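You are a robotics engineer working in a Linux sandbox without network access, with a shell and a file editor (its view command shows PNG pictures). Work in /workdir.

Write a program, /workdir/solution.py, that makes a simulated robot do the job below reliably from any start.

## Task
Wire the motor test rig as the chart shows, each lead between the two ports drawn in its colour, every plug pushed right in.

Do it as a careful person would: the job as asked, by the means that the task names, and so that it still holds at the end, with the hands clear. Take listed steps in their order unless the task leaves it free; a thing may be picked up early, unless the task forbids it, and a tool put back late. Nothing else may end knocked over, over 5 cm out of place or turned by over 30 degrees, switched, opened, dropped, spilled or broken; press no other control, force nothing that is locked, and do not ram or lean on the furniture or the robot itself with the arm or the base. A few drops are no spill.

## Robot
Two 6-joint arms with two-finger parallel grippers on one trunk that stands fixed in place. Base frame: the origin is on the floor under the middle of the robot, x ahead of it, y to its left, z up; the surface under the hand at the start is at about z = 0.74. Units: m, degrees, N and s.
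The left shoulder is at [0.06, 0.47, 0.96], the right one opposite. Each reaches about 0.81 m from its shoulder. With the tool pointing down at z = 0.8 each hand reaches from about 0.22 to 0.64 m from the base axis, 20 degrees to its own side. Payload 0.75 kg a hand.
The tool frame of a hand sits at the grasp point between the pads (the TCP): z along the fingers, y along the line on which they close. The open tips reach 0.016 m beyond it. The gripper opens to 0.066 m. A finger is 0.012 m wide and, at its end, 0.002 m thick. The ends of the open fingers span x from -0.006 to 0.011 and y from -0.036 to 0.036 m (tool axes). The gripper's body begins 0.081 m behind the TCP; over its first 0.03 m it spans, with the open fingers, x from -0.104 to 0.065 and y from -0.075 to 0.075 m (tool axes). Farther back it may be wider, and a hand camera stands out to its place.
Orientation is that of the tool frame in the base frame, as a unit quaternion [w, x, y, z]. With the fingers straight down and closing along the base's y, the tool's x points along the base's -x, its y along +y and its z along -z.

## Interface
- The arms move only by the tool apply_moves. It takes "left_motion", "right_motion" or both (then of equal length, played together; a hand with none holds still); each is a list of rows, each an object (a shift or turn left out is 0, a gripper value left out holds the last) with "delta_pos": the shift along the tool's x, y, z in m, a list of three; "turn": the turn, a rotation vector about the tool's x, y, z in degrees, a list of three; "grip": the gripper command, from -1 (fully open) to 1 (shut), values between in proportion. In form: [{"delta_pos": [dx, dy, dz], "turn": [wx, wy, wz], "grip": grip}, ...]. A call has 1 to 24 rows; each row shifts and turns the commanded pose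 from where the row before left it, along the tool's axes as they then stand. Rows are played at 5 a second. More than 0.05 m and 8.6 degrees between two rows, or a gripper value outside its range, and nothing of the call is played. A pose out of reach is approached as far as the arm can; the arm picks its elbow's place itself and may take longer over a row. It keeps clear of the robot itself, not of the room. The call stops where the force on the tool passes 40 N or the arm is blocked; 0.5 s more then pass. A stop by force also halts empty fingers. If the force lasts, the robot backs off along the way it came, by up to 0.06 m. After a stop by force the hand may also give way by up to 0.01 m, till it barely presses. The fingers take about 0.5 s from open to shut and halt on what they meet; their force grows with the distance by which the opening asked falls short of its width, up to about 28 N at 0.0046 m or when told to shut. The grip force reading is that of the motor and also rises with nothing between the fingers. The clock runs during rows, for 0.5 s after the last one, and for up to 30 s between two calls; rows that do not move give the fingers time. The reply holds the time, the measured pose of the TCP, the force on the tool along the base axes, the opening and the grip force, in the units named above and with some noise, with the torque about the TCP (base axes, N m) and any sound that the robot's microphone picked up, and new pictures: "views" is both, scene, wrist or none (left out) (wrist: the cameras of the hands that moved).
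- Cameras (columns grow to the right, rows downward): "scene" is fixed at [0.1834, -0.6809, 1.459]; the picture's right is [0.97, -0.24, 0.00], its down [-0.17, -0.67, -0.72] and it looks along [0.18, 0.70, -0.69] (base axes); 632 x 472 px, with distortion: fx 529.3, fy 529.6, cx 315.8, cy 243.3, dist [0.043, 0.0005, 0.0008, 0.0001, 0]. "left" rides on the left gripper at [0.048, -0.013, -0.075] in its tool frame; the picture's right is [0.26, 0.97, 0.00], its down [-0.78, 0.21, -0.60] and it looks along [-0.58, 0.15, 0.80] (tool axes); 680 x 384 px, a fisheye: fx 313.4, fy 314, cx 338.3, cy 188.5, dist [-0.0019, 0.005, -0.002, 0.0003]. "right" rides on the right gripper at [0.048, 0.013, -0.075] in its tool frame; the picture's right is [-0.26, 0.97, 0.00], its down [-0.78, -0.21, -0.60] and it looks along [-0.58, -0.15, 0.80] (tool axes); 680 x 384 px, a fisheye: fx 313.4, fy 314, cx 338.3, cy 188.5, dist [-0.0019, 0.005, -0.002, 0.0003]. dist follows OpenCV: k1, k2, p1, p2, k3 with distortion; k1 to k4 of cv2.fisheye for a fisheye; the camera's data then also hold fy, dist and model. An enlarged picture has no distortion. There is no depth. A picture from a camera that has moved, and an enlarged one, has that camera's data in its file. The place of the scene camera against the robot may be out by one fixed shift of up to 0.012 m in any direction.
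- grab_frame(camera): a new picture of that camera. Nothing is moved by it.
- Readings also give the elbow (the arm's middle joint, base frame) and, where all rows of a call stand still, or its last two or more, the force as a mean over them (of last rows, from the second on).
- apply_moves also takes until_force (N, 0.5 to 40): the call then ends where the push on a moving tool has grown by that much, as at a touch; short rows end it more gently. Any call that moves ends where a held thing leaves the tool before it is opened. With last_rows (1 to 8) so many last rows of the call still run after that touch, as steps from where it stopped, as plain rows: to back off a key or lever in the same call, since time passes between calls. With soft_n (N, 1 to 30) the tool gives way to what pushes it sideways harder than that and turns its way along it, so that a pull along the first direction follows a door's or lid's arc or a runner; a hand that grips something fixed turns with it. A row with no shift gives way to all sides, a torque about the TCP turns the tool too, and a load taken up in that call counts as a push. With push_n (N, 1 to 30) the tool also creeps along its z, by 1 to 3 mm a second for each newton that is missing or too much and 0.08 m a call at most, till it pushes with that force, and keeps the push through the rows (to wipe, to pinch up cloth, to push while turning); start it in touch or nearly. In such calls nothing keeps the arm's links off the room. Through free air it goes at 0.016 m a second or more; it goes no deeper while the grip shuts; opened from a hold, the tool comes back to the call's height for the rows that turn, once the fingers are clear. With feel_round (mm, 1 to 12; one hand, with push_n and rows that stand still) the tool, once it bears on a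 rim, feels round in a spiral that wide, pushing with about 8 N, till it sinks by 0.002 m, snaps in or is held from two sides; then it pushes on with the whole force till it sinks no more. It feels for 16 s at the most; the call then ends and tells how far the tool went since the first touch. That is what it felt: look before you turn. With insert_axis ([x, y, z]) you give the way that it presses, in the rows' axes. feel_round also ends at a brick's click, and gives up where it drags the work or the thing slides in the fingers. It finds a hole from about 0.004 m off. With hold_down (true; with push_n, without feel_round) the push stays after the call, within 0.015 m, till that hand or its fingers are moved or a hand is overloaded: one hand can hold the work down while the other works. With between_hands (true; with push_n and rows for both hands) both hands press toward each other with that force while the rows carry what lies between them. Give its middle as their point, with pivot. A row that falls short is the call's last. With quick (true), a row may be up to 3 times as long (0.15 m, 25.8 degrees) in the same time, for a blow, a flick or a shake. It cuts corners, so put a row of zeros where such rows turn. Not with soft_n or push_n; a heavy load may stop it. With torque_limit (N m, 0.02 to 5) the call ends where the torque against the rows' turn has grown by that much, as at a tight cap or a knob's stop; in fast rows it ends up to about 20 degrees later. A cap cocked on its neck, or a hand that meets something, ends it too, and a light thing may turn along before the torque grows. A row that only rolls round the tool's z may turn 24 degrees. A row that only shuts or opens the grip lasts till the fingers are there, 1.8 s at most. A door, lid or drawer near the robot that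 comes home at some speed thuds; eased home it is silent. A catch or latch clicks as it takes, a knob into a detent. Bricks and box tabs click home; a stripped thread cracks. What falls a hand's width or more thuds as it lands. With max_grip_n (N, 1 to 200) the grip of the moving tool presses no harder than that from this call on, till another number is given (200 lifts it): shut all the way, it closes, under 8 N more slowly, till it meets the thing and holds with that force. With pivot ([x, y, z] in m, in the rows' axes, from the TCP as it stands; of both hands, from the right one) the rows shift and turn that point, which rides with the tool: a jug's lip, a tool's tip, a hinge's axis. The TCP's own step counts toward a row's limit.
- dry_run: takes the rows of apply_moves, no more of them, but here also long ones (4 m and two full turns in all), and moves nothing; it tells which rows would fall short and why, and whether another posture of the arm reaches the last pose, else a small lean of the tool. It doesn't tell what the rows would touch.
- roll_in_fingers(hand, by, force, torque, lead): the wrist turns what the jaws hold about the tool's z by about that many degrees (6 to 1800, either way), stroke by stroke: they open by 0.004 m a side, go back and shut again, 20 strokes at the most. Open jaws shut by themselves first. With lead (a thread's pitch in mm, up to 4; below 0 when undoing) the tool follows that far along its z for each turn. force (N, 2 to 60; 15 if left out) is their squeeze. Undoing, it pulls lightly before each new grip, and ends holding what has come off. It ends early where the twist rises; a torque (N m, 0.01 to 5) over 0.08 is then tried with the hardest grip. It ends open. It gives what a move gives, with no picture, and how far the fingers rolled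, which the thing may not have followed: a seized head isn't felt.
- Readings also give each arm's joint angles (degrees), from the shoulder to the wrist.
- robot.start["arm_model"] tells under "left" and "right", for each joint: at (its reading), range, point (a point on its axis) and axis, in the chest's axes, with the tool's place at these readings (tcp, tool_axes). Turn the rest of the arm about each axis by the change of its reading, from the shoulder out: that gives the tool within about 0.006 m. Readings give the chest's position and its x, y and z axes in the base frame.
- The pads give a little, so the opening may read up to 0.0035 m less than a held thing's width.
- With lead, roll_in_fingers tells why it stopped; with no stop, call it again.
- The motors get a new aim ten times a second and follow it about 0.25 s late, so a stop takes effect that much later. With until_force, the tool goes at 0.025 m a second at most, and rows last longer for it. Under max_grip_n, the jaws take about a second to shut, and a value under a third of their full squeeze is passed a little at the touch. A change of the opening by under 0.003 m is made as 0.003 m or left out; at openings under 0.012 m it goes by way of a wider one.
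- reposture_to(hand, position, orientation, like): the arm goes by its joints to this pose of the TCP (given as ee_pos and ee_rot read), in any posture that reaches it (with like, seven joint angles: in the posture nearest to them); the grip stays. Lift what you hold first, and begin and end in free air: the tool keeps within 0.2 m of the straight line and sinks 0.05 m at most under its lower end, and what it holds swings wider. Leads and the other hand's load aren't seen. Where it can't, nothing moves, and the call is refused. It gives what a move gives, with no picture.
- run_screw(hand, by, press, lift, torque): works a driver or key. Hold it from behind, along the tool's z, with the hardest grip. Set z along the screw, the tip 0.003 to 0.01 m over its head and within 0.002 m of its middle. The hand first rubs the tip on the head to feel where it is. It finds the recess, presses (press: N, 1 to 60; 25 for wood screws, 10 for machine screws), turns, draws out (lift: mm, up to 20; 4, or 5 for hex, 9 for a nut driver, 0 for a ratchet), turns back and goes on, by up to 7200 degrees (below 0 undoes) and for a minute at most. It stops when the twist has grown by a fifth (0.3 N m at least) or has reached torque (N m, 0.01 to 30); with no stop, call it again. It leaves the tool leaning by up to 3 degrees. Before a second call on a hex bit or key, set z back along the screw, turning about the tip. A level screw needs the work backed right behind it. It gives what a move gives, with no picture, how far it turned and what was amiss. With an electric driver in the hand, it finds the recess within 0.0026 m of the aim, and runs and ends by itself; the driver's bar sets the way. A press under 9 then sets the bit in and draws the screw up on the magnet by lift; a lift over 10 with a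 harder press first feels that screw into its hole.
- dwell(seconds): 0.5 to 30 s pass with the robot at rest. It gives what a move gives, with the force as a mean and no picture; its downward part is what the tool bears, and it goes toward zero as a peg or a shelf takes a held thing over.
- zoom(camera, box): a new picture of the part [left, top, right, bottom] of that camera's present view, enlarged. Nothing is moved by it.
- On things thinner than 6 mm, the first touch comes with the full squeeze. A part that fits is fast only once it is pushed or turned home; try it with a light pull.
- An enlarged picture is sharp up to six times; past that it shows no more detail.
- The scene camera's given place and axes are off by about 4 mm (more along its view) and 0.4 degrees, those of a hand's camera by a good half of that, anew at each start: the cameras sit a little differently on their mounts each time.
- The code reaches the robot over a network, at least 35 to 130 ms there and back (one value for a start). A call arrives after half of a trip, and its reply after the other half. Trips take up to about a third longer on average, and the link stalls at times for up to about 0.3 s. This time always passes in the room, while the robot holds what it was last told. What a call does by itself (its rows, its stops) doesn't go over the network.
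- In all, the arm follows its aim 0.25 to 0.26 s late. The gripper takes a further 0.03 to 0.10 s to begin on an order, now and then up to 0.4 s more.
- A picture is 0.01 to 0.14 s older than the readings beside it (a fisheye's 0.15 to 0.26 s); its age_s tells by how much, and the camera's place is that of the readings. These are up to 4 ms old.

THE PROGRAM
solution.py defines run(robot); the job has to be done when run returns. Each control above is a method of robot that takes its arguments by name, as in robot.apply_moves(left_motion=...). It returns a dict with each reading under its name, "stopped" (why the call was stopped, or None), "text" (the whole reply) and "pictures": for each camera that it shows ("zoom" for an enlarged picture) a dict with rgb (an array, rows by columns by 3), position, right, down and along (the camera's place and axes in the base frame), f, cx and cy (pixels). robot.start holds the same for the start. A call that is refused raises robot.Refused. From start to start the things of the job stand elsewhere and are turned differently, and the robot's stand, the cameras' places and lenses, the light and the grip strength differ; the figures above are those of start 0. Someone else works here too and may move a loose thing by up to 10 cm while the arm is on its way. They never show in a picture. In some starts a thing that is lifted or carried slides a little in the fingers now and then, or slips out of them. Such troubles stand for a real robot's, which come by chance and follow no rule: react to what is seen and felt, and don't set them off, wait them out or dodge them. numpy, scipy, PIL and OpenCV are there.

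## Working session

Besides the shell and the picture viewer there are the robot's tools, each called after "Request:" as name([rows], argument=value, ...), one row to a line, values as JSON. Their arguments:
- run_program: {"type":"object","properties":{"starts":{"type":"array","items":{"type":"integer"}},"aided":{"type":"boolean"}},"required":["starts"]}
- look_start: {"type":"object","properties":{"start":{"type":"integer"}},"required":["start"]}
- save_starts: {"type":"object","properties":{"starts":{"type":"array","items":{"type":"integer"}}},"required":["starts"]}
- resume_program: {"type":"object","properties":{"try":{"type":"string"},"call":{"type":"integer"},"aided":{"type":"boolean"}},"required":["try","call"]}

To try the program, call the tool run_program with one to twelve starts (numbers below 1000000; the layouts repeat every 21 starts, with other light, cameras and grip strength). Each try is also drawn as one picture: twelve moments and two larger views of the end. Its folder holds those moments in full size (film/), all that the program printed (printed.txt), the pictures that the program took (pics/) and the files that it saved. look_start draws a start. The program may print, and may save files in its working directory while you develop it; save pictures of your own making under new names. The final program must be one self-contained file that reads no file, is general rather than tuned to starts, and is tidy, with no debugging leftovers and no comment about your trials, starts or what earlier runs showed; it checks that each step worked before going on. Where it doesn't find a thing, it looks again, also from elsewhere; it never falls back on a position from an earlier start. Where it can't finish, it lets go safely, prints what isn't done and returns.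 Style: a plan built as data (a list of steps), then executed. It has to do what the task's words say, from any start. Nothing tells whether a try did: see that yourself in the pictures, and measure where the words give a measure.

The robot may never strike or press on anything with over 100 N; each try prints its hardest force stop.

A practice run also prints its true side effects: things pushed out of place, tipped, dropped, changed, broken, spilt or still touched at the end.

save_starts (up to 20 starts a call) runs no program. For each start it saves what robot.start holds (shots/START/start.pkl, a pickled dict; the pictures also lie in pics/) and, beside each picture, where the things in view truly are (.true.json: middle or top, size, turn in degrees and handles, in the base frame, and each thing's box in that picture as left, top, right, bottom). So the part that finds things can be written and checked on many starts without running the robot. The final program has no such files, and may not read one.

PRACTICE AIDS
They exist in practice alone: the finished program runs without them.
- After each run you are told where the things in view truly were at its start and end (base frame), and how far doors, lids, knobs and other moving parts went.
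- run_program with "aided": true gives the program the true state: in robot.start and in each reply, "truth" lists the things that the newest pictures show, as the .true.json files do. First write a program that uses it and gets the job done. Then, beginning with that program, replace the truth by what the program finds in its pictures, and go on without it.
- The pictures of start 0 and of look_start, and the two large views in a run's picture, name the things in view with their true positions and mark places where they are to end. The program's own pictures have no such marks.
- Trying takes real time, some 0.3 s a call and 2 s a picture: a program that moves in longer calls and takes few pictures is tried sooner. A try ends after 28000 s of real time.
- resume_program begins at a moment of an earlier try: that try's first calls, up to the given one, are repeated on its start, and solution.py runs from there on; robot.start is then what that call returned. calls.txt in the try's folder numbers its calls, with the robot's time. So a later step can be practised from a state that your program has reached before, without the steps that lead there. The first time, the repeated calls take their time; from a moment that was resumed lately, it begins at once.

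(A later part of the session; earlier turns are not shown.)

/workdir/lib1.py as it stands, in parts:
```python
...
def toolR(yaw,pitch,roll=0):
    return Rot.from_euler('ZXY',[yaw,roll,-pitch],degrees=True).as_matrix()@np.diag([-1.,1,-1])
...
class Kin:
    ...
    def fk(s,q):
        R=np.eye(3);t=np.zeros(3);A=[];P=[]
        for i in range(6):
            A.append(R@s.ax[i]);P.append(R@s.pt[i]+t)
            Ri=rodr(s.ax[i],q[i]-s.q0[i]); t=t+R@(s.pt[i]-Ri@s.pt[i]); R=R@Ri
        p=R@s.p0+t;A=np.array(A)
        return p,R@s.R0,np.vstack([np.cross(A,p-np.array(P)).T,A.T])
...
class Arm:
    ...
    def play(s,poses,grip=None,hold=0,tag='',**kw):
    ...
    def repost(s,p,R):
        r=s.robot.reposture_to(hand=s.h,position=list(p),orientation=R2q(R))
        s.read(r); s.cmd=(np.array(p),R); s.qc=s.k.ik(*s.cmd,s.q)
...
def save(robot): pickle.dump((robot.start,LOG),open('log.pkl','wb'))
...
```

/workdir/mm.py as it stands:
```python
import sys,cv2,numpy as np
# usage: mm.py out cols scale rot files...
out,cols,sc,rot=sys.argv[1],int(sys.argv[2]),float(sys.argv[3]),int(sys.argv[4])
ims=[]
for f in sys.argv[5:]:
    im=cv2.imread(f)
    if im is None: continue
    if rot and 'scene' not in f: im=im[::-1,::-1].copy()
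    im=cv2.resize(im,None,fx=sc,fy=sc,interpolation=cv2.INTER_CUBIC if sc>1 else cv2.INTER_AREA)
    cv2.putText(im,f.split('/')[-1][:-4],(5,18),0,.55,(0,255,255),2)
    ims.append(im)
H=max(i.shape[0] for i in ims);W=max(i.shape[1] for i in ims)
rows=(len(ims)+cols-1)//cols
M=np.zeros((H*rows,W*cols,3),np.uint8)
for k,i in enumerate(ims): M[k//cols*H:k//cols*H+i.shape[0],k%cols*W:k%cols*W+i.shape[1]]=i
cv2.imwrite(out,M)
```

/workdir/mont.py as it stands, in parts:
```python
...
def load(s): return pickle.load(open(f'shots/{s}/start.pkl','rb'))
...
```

View /workdir/v/a.png

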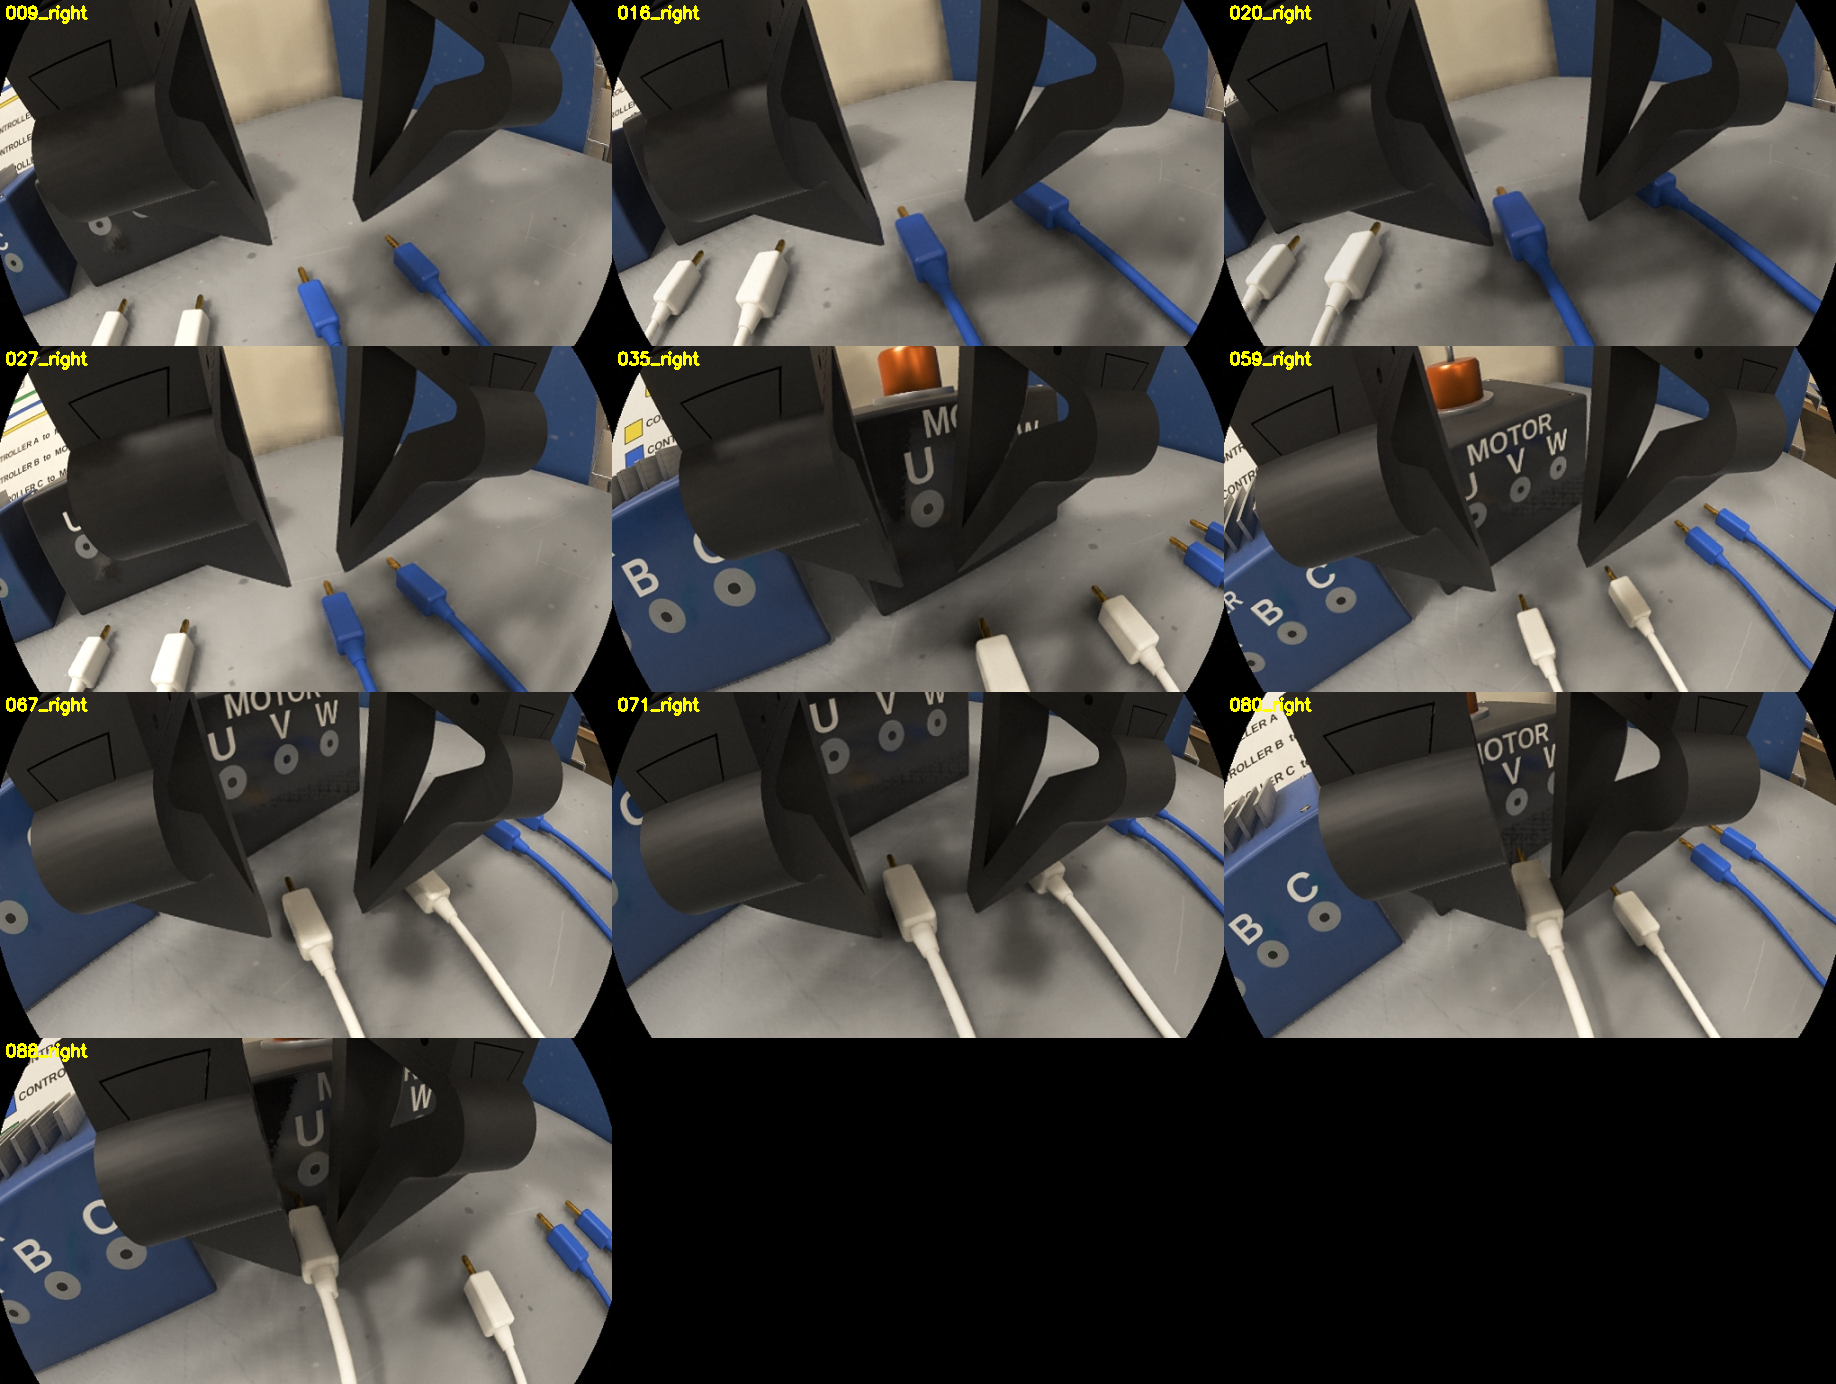

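```bash
cd /workdir; P=runs/005_start0/pics; ls $P/*zoom.png; python3 mm.py v/a.png 2 1 1 $P/072_zoom.png $P/081_zoom.png $P/089_zoom.png $P/090_zoom.png
```

```text
runs/005_start0/pics/010_zoom.png
runs/005_start0/pics/017_zoom.png
runs/005_start0/pics/021_zoom.png
runs/005_start0/pics/028_zoom.png
runs/005_start0/pics/036_zoom.png
runs/005_start0/pics/037_zoom.png
runs/005_start0/pics/060_zoom.png
runs/005_start0/pics/068_zoom.png
runs/005_start0/pics/072_zoom.png
runs/005_start0/pics/081_zoom.png
runs/005_start0/pics/089_zoom.png
runs/005_start0/pics/090_zoom.png
```

View /workdir/v/a.png

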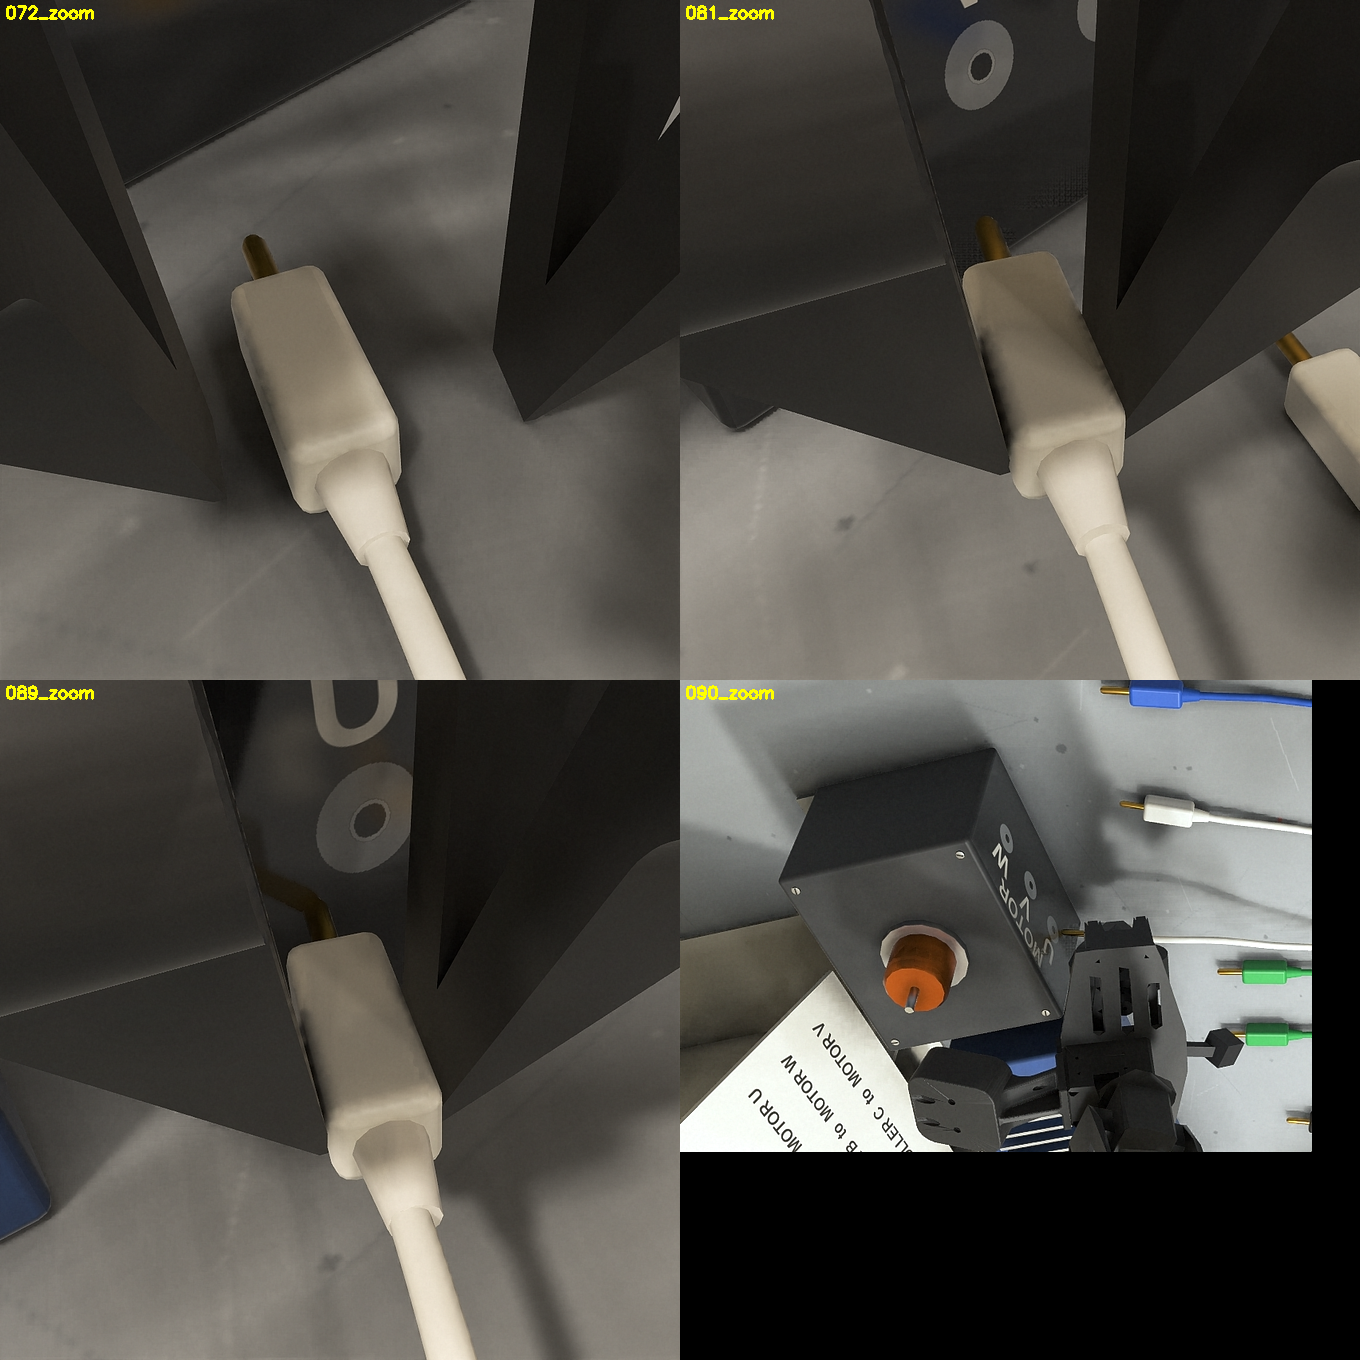

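```bash
cd /workdir; cat lib1.py > solution.py; cat >> solution.py <<'E'
def run(robot):
    L=Arm(robot,'left');R=Arm(robot,'right')
    L.repost([.30,.40,1.0],toolR(0,0)); R.repost([.30,-.40,1.0],toolR(0,0))
    step=np.radians([.06,.25,.13,.08,.1,.1])
    for A,P,pic in ((R,[.42,-.03,.82],True),(R,[.40,-.3,.82],False),(L,[.42,.2,.82],False)):
        A.repost(np.array(P)+[0,0,.08],toolR(0,20)); A.play([(np.array(P)+[0,0,.04],toolR(0,20)),(np.array(P),toolR(0,20))],hold=2)
        q0=A.qc.copy()
        for i,k in enumerate(list(range(-2,-13,-2))+list(range(-11,11))+list(range(9,-13,-1))):
            A.play([A.k.fk(q0+step*k)[:2]],tag=f'{P} {k}')
            if pic and i>=5: robot.grab_frame(camera=A.h)
        A.repost([.30,.40*np.sign(P[1]),1.0],toolR(0,0))
    save(robot)
E
```

```text
(no output)
```

Request:
run_program(starts=[7,12])

```text
start 7: the program ran to its end; ended at 140 s after 206 calls; force stops 0; side effects: none; picture: runs/006_start7/film.png
truly, at the start (base frame, m): red test lead middle [0.312, 0.332, 0.744]; red plug middle [0.416, 0.397, 0.746], turned -71.0 degrees; red plug middle [0.433, 0.346, 0.746], turned -71.0 degrees; black test lead middle [0.351, 0.084, 0.743]; black plug middle [0.447, 0.159, 0.746], turned -65.0 degrees; black plug middle [0.47, 0.11, 0.746], turned -65.0 degrees; white test lead middle [0.368, -0.08, 0.743]; white plug middle [0.486, -0.048, 0.746], turned -88.0 degrees; white plug middle [0.488, -0.102, 0.746], turned -88.0 degrees; yellow test lead middle [0.363, 0.284, 0.743]; yellow plug middle [0.486, 0.277, 0.746], turned -106.0 degrees; yellow plug middle [0.471, 0.225, 0.746], turned -106.0 degrees; blue test lead middle [0.313, -0.25, 0.743]; blue plug middle [0.393, -0.157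, 0.746], turned -53.0 degrees; blue plug middle [0.425, -0.2, 0.746], turned -53.0 degrees; green test lead middle [0.314, 0.015, 0.744]
truly, at the end (base frame, m): red test lead middle [0.312, 0.332, 0.744]; red plug middle [0.416, 0.397, 0.746], turned -71.0 degrees; red plug middle [0.433, 0.346, 0.746], turned -71.0 degrees; black test lead middle [0.351, 0.084, 0.743]; black plug middle [0.447, 0.159, 0.746], turned -65.0 degrees; black plug middle [0.47, 0.11, 0.746], turned -65.0 degrees; white test lead middle [0.368, -0.08, 0.743]; white plug middle [0.486, -0.048, 0.746], turned -88.0 degrees; white plug middle [0.488, -0.102, 0.746], turned -88.0 degrees; yellow test lead middle [0.363, 0.284, 0.743]; yellow plug middle [0.486, 0.277, 0.746], turned -106.0 degrees; yellow plug middle [0.471, 0.225, 0.746], turned -106.0 degrees; blue test lead middle [0.313, -0.25, 0.743]; blue plug middle [0.393, -0.157, 0.746], turned -53.0 degrees; blue plug middle [0.425, -0.2, 0.746], turned -53.0 degrees; green test lead middle [0.314, 0.015, 0.744]

start 12: the program ran to its end; ended at 138 s after 206 calls; force stops 0; side effects: none; picture: runs/006_start12/film.png
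truly, at the start (base frame, m): red test lead middle [0.269, 0.25, 0.744]; red plug middle [0.347, 0.346, 0.746], turned -51.0 degrees; red plug middle [0.378, 0.304, 0.746], turned -54.0 degrees; black test lead middle [0.259, 0.139, 0.743]; black plug middle [0.382, 0.126, 0.746], turned -109.0 degrees; black plug middle [0.364, 0.075, 0.746], turned -109.0 degrees; white test lead middle [0.272, -0.137, 0.743]; white plug middle [0.383, -0.085, 0.746], turned -78.0 degrees; white plug middle [0.394, -0.138, 0.746], turned -78.0 degrees; yellow test lead middle [0.318, 0.212, 0.744]; yellow plug middle [0.441, 0.221, 0.746], turned -98.0 degrees; yellow plug middle [0.431, 0.168, 0.746], turned -98.0 degrees; blue test lead middle [0.378, -0.284, 0.743]; blue plug middle [0.499, -0.263, 0.746], turned -93.0 degrees; blue plug middle [0.497, -0.317, 0.746], turned -93.0 degrees; green test lead middle [0.311, 0.051, 0.743]
truly, at the end (base frame, m): red test lead middle [0.269, 0.25, 0.744]; red plug middle [0.347, 0.346, 0.746], turned -51.0 degrees; red plug middle [0.378, 0.304, 0.746], turned -54.0 degrees; black test lead middle [0.259, 0.139, 0.743]; black plug middle [0.382, 0.126, 0.746], turned -109.0 degrees; black plug middle [0.364, 0.075, 0.746], turned -109.0 degrees; white test lead middle [0.272, -0.137, 0.743]; white plug middle [0.383, -0.085, 0.746], turned -78.0 degrees; white plug middle [0.394, -0.138, 0.746], turned -78.0 degrees; yellow test lead middle [0.318, 0.212, 0.744]; yellow plug middle [0.441, 0.221, 0.746], turned -98.0 degrees; yellow plug middle [0.431, 0.168, 0.746], turned -98.0 degrees; blue test lead middle [0.378, -0.284, 0.743]; blue plug middle [0.499, -0.263, 0.746], turned -93.0 degrees; blue plug middle [0.497,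 -0.317, 0.746], turned -93.0 degrees; green test lead middle [0.311, 0.051, 0.743]
```

```bash
cd /workdir; ls -la --time-style=full-iso runs/*start7/solution.py runs/*start12/solution.py runs/*start7/log.pkl runs/*start12/log.pkl
```

```text
-rw-r--r-- 1 agent agent 2802463 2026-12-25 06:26:47.997283450 +0000 runs/006_start12/log.pkl
-rw-r--r-- 1 agent agent    5243 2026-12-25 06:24:54.465074280 +0000 runs/006_start12/solution.py
-rw-r--r-- 1 agent agent 2802293 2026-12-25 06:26:50.141283358 +0000 runs/006_start7/log.pkl
-rw-r--r-- 1 agent agent    5243 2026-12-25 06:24:56.019465581 +0000 runs/006_start7/solution.py
```

```bash
cd /workdir; cat > plot.py <<'E'
import cv2,numpy as np
COL=[(200,0,0),(0,0,220),(0,150,0),(0,150,200),(180,0,180),(120,120,0),(0,0,0)]
def panel(series,title='',W=300,H=220,dots=False):
    im=np.full((H,W,3),255,np.uint8)
    X=np.concatenate([np.asarray(s[0],float) for s in series]);Y=np.concatenate([np.asarray(s[1],float) for s in series])
    x0,x1,y0,y1=X.min(),X.max()+1e-9,Y.min(),Y.max()+1e-9
    f=lambda x,y:np.c_[40+(np.asarray(x)-x0)/(x1-x0)*(W-50),H-20-(np.asarray(y)-y0)/(y1-y0)*(H-40)].astype(np.int32)
    if y0<0<y1: cv2.polylines(im,[f([x0,x1],[0,0])],False,(200,200,200))
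    for i,s in enumerate(series):
        p=f(s[0],s[1])
        if not dots: cv2.polylines(im,[p],False,COL[i%7],1,cv2.LINE_AA)
        for a in p: cv2.circle(im,tuple(map(int,a)),2 if dots else 1,COL[i%7],-1)
    t=lambda s,p:cv2.putText(im,s,p,0,.38,(0,0,0),1,cv2.LINE_AA)
    t(title,(60,12));t(f'{y1:.2f}',(0,24));t(f'{y0:.2f}',(0,H-20));t(f'{x0:.2f}',(35,H-5));t(f'{x1:.2f}',(W-45,H-5))
    return im
def grid(ims,cols,out=None):
    H=max(i.shape[0] for i in ims);W=max(i.shape[1] for i in ims)
    M=np.zeros((H*((len(ims)+cols-1)//cols),W*cols,3),np.uint8)
    for k,i in enumerate(ims): M[k//cols*H:k//cols*H+i.shape[0],k%cols*W:k%cols*W+i.shape[1]]=i
    if out: cv2.imwrite(out,M)
    return M
E
cat > t.py <<'E'
from lib1 import *; from plot import *
ims=[]
for s in (7,12):
    st,log=pickle.load(open(f'runs/006_start{s}/log.pkl','rb'))
    groups={}
    for tag,h,p,R,qc,q,r in log:
        if tag: groups.setdefault(tag.split(']')[0],[]).append((qc,q))
    for j in range(6):
        ser=[]
        for g,v in groups.items():
            qc=np.degrees([a[0][j] for a in v]);q=np.degrees([a[1][j] for a in v])
            ser.append((qc-qc.mean(),q-qc))
        ims.append(panel(ser,f's{s} j{j+1} err vs cmd'))
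    for j in range(6):
        ser=[]
        for g,v in groups.items():
            qc=np.degrees([a[0][j] for a in v]);q=np.degrees([a[1][j] for a in v])
            ser.append((qc-qc.mean(),q-qc.mean()))
        ims.append(panel(ser,f's{s} j{j+1} q vs cmd'))
grid(ims,6,'v/a.png')
E
python3 t.py
```

```text
(no output)
```

View /workdir/v/a.png

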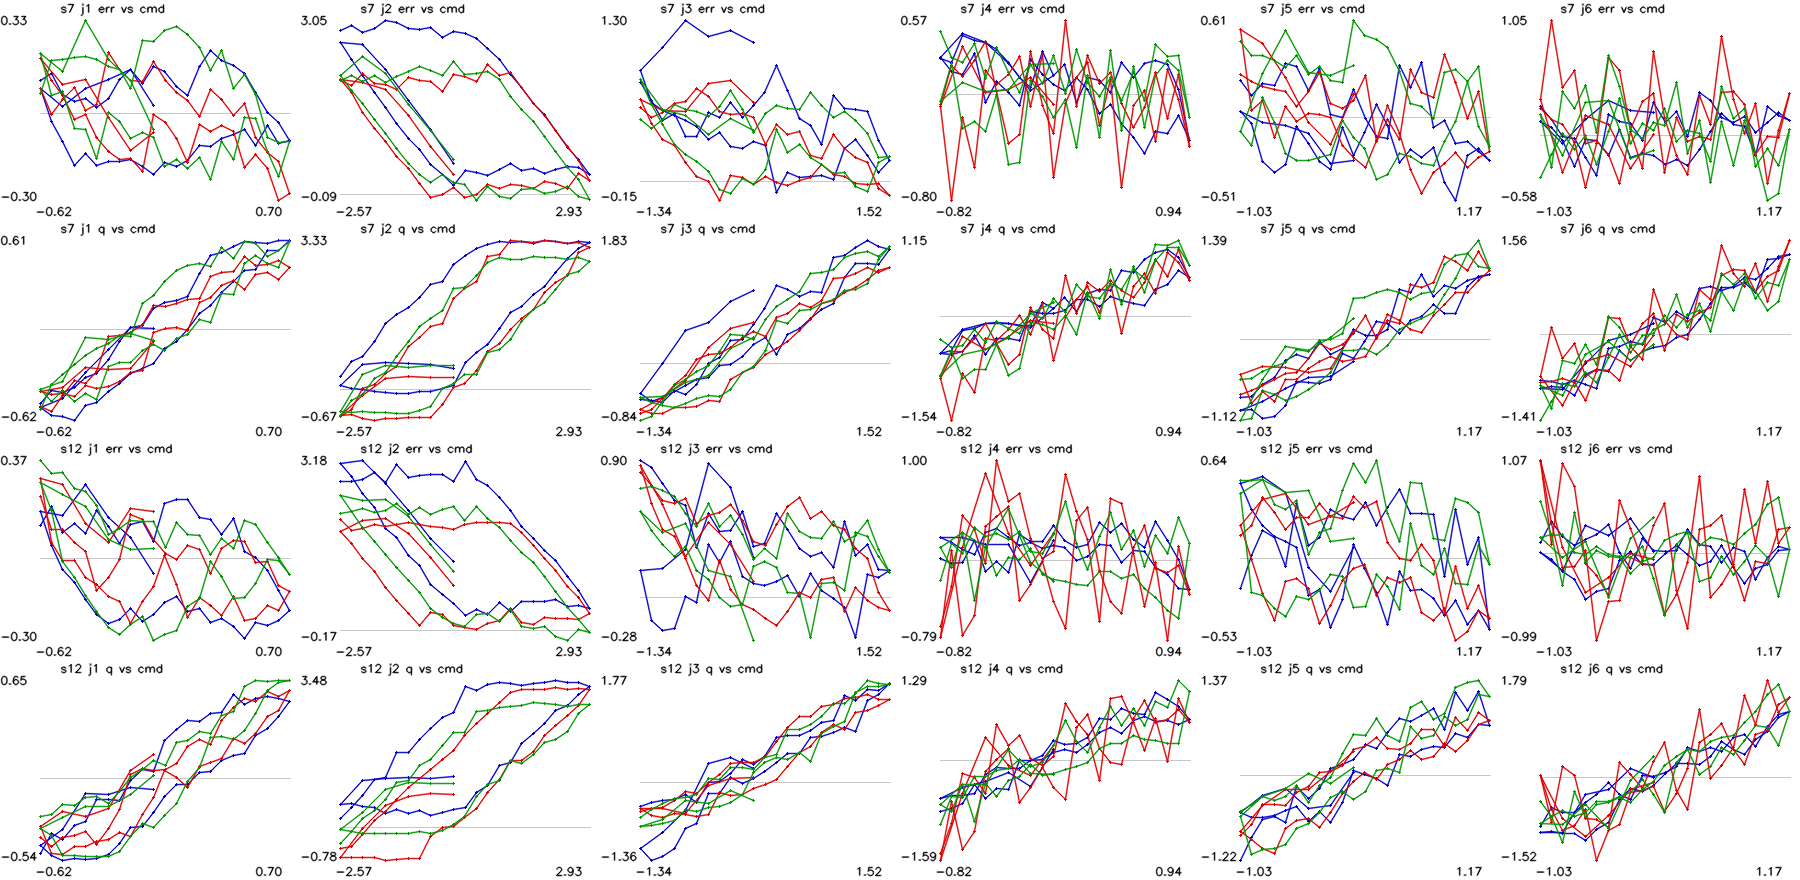

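```bash
cd /workdir; cat > t.py <<'E'
from lib1 import *; from plot import *
ims=[]
for s in (7,12):
    st,log=pickle.load(open(f'runs/006_start{s}/log.pkl','rb'))
    groups={}
    for tag,h,p,R,qc,q,r in log:
        if tag: groups.setdefault(tag.split(']')[0],[]).append((qc,np.radians(np.array(r[h+'_joint angles'])[J]),q))
    for j in range(6):
        ser=[]
        for g,v in groups.items():
            qc=np.degrees([a[0][j] for a in v]);q=np.degrees([a[1][j] for a in v])
            ser.append((qc-qc.mean(),q-qc))
        ims.append(panel(ser,f's{s} j{j+1} err vs cmd'))
    for g,v in groups.items(): print(np.degrees(v[0][0]).round(0),np.degrees([a[1]-a[2] for a in v]).mean(0),np.degrees([a[1]-a[2] for a in v]).std(0))
    # picture motion
    import glob,json
    fs=sorted(glob.glob(f'runs/006_start{s}/pics/*_right.png'))[1:]
    g0=cv2.imread(fs[10],0); pts=cv2.goodFeaturesToTrack(g0,300,.02,5)
    cams=[json.load(open(f[:-3]+'json')) for f in fs]
    tr=[];ok=np.ones(len(pts),bool)
    for f in fs:
        p,o,e=cv2.calcOpticalFlowPyrLK(g0,cv2.imread(f,0),pts,None,winSize=(15,15),maxLevel=3); tr.append(p[:,0]); ok&=(o[:,0]>0)&(e[:,0]<14)
    tr=np.array(tr); ok&=np.ptp(tr,axis=0).max(1)>4; tr=tr[:,ok]
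    def ray(c,uv):
        d=(uv-[c['cx'],c['cy']])/[c['f'],c['fy']]; t=np.linalg.norm(d,axis=1,keepdims=True)
        return np.c_[d/t*np.sin(t),np.cos(t)]@np.array([c['right'],c['down'],c['along']])
    O=np.array([c['position'] for c in cams]);D=np.array([ray(c,t) for c,t in zip(cams,tr)])
    X=[]
    for i in range(D.shape[1]):
        A=np.eye(3)-D[:,i,:,None]*D[:,i,None,:]; X.append(np.linalg.solve(A.sum(0),np.einsum('nij,nj->i',A,O)))
    X=np.array(X); V=X[None]-O[:,None]; rng=np.linalg.norm(V,axis=2,keepdims=True); E=(D-V/rng)*rng
    good=(rng[0,:,0]<.2)&(np.abs(E).max((0,2))<.002); print(good.sum(),len(good))
    e=np.median(E[:,good],axis=1)*1000
    for a in range(3): ims.append(panel([(O[:,2]*1000,e[:,a])],f'resid {a} mm vs z'))
    for a in range(3): ims.append(panel([(np.arange(len(O)),O[:,a]*1000)],f'cam {a} mm'))
grid(ims,6,'v/a.png')
E
python3 t.py
```

```text
[ 56.  44.  69. -20.  56.  66.] [ 0.0094 -0.0279  0.0601 -0.0254  0.0002  0.0334] [0.0383 0.045  0.0859 0.0717 0.0871 0.0839]
[ 32.  13. 126. -25.  25.  53.] [ 0.0108 -0.0505  0.0693 -0.0415 -0.0125  0.0513] [0.0421 0.045  0.0511 0.1106 0.0749 0.1358]
[ 43.  23. 108. -24.  35.  61.] [ 0.0028  0.0247 -0.0326  0.0262  0.0038 -0.0353] [0.0355 0.0383 0.0575 0.1062 0.0753 0.1275]
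13 22
[ 56.  44.  69. -20.  56.  66.] [-0.0197 -0.0136  0.0444 -0.0177 -0.0398  0.028 ] [0.0352 0.045  0.0921 0.061  0.0886 0.0758]
[ 32.  13. 126. -26.  25.  53.] [-0.0173  0.0061  0.0325 -0.0206 -0.0251  0.0313] [0.0458 0.046  0.049  0.15   0.0689 0.1788]
[ 43.  23. 108. -24.  35.  61.] [ 0.0041  0.0344 -0.0372  0.0091 -0.0253 -0.0269] [0.0387 0.0362 0.0452 0.0868 0.0741 0.093 ]Traceback (most recent call last):
  File "/workdir/t.py", line 31, in <module>
    X=np.array(X); V=X[None]-O[:,None]; rng=np.linalg.norm(V,axis=2,keepdims=True); E=(D-V/rng)*rng
                     ~~~~~~~^~~~~~~~~~
ValueError: operands could not be broadcast together with shapes (1,0) (45,1,3) 
```

View /workdir/v/a.png

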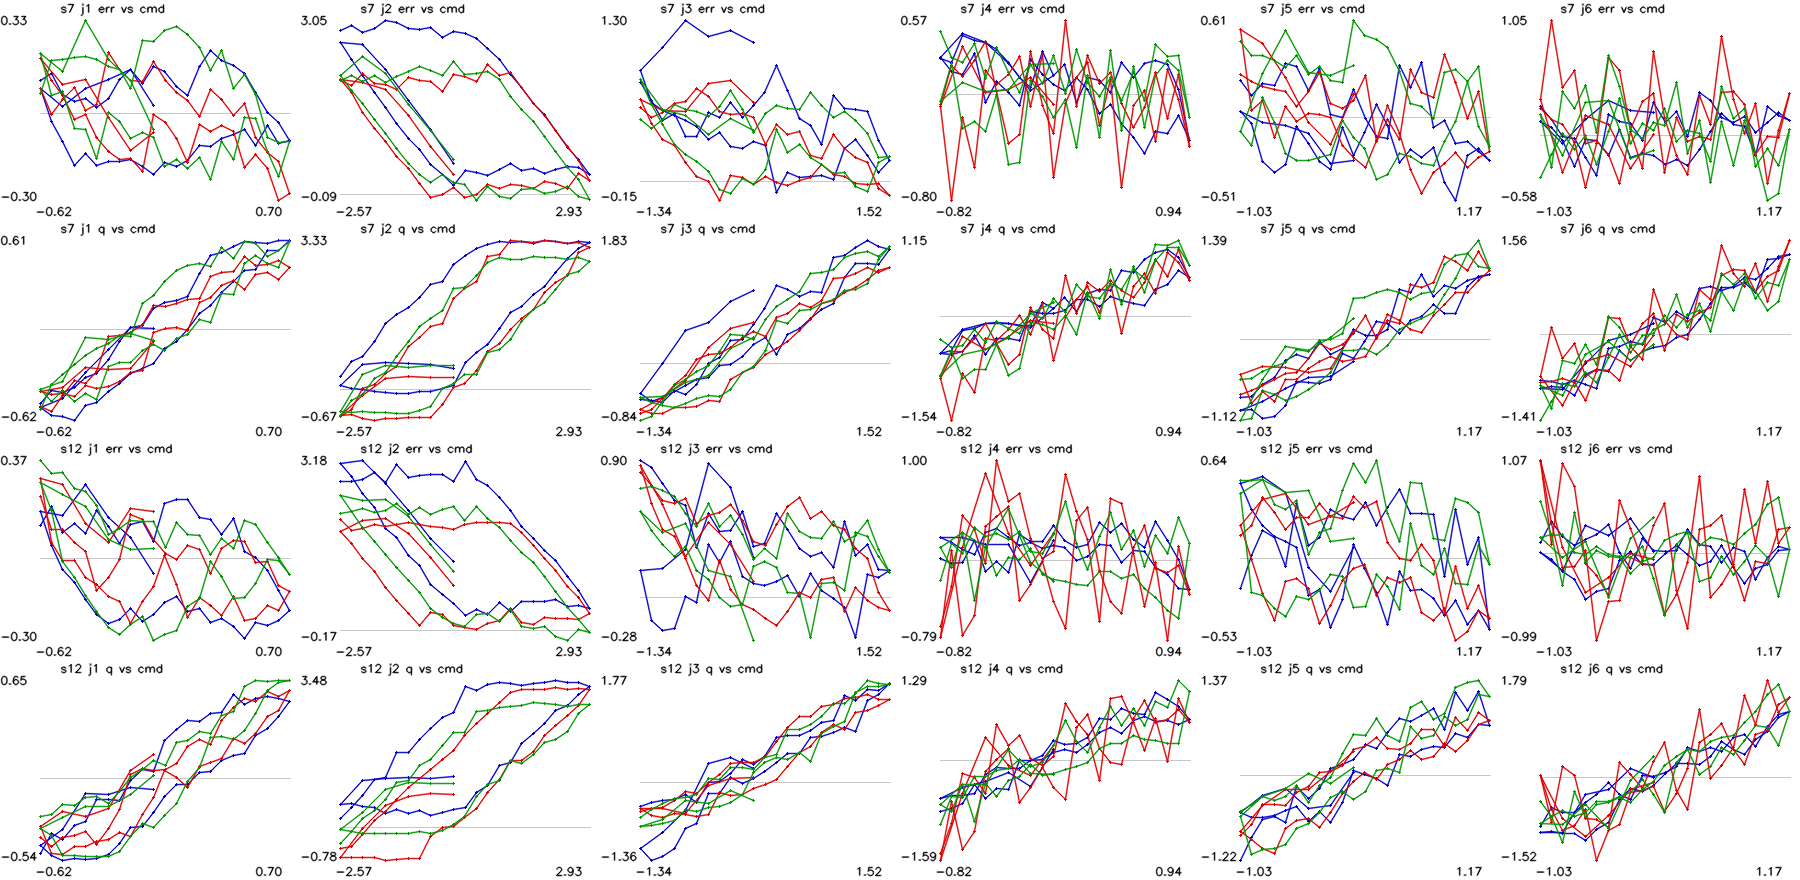

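```bash
cd /workdir; sed -i 's/(e\[:,0\]<14)/(e[:,0]<30)/; s/np.abs(E).max((0,2))<.002/np.abs(E).max((0,2))<.004/; s/(rng\[0,:,0\]<.2)/(rng[0,:,0]<.3)/' t.py; python3 t.py | tail -3; P=runs/006_start12/pics;  python3 mm.py v/b.png 2 1 1 $(ls $P/*_right.png | sed -n '2p;24p')
```

```text
[ 32.  13. 126. -26.  25.  53.] [-0.0173  0.0061  0.0325 -0.0206 -0.0251  0.0313] [0.0458 0.046  0.049  0.15   0.0689 0.1788]
[ 43.  23. 108. -24.  35.  61.] [ 0.0041  0.0344 -0.0372  0.0091 -0.0253 -0.0269] [0.0387 0.0362 0.0452 0.0868 0.0741 0.093 ]
0 4
numpy/_core/fromnumeric.py:3860: RuntimeWarning: Mean of empty slice.
  return _methods._mean(a, axis=axis, dtype=dtype,
numpy/_core/_methods.py:136: RuntimeWarning: invalid value encountered in divide
  ret = um.true_divide(
/workdir/plot.py:7: RuntimeWarning: invalid value encountered in cast
  f=lambda x,y:np.c_[40+(np.asarray(x)-x0)/(x1-x0)*(W-50),H-20-(np.asarray(y)-y0)/(y1-y0)*(H-40)].astype(np.int32)
```

View /workdir/v/a.png

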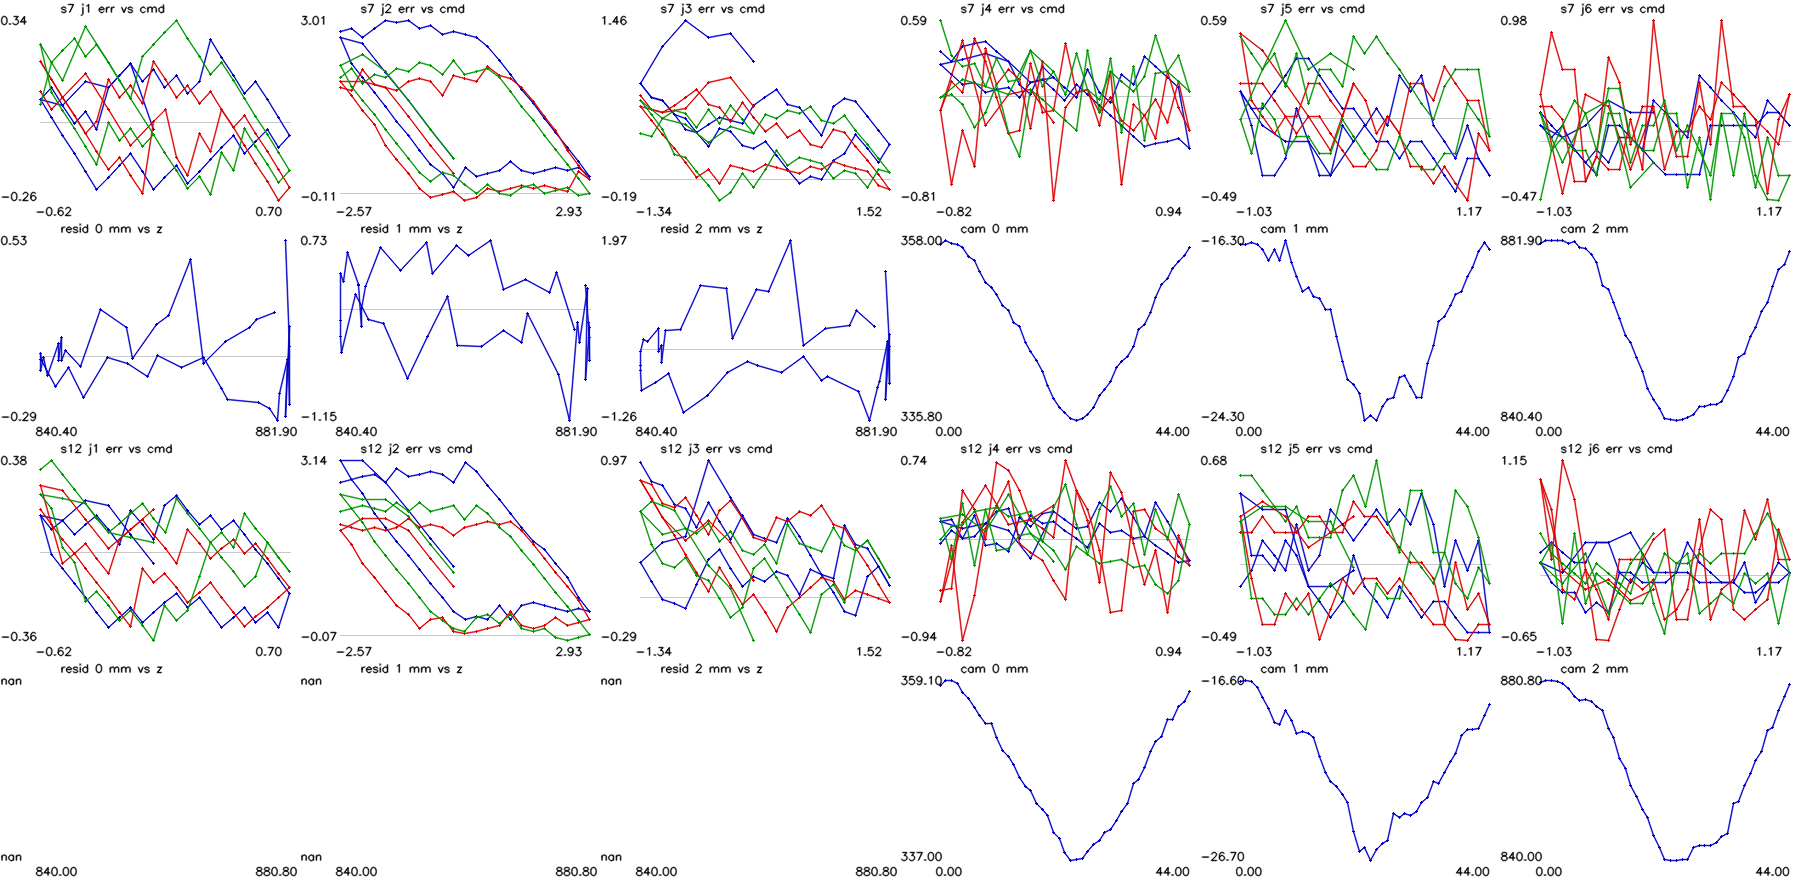

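```bash
cd /workdir; cat lib1.py > solution.py; cat >> solution.py <<'E'
def run(robot):
    L=Arm(robot,'left');R=Arm(robot,'right'); D=[]
    def keep(tag,r):
        for c,p in r['pictures'].items(): D.append((tag,c,p,{k:v for k,v in r.items() if k!='pictures'}))
    def park(A,s): A.repost([.33,.47*s,1.0],toolR(0,0))
    park(L,1);park(R,-1)
    robot.dwell(seconds=.5)
    keep('scene',robot.grab_frame(camera='scene'))
    c=robot.start['pictures']['scene']
    for y in (-.22,.05,.32):
        v=np.array([c['right'],c['down'],c['along']])@(np.array([.45,y,.76])-c['position'])
        u=v[:2]/v[2]*c['f']+[c['cx'],c['cy']]; w=.2*c['f']/v[2]
        keep('scenez',robot.zoom(camera='scene',box=[int(max(0,u[0]-w*1.2)),int(max(0,u[1]-w*.9)),int(min(632,u[0]+w*1.2)),int(min(472,u[1]+w*.9))]))
    for A,s in ((R,-1),(L,1)):
        for tag,P,T,boxes in (('high',[.36,.33,.98],(0,0),[[190,0,490,200]]),('high',[.36,.1,.98],(0,0),[[190,0,490,200]]),
                ('rig',[.35,.05,.92],(0,35),[[100,0,380,220],[300,0,580,220]]),('rig',[.35,.25,.92],(0,35),[[100,0,380,220],[300,0,580,220]]),
                ('near',[.42,.22,.82],(0,25),[[200,60,480,340]]),('near',[.42,.1,.82],(0,25),[[200,60,480,340]]),('near',[.41,-.02,.82],(-10,25),[[200,60,480,340]]),
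                ('low',[.40,.1,.80],(-40,20),[]),('low',[.40,.2,.80],(40,20),[]),('low',[.42,.35,.80],(-20,15),[]),('low',[.36,.3,.83],(60,15),[]),('low',[.36,.2,.83],(-80,15),[])):
            try: A.repost([P[0],P[1]*s,P[2]+(.02 if tag=='low' else .01)],toolR(T[0]*s,T[1]))
            except robot.Refused as e: print(P,T,e); continue
            r=robot.dwell(seconds=.5)
            keep(tag+A.h,robot.grab_frame(camera=A.h))
            for b in boxes: keep(tag+A.h,robot.zoom(camera=A.h,box=b))
        park(A,s)
    pickle.dump((robot.start,D),open('data.pkl','wb'))
E
df -h /workdir | tail -1
```

```text
/dev/vda        252G  1.5G   80G   2% /
```

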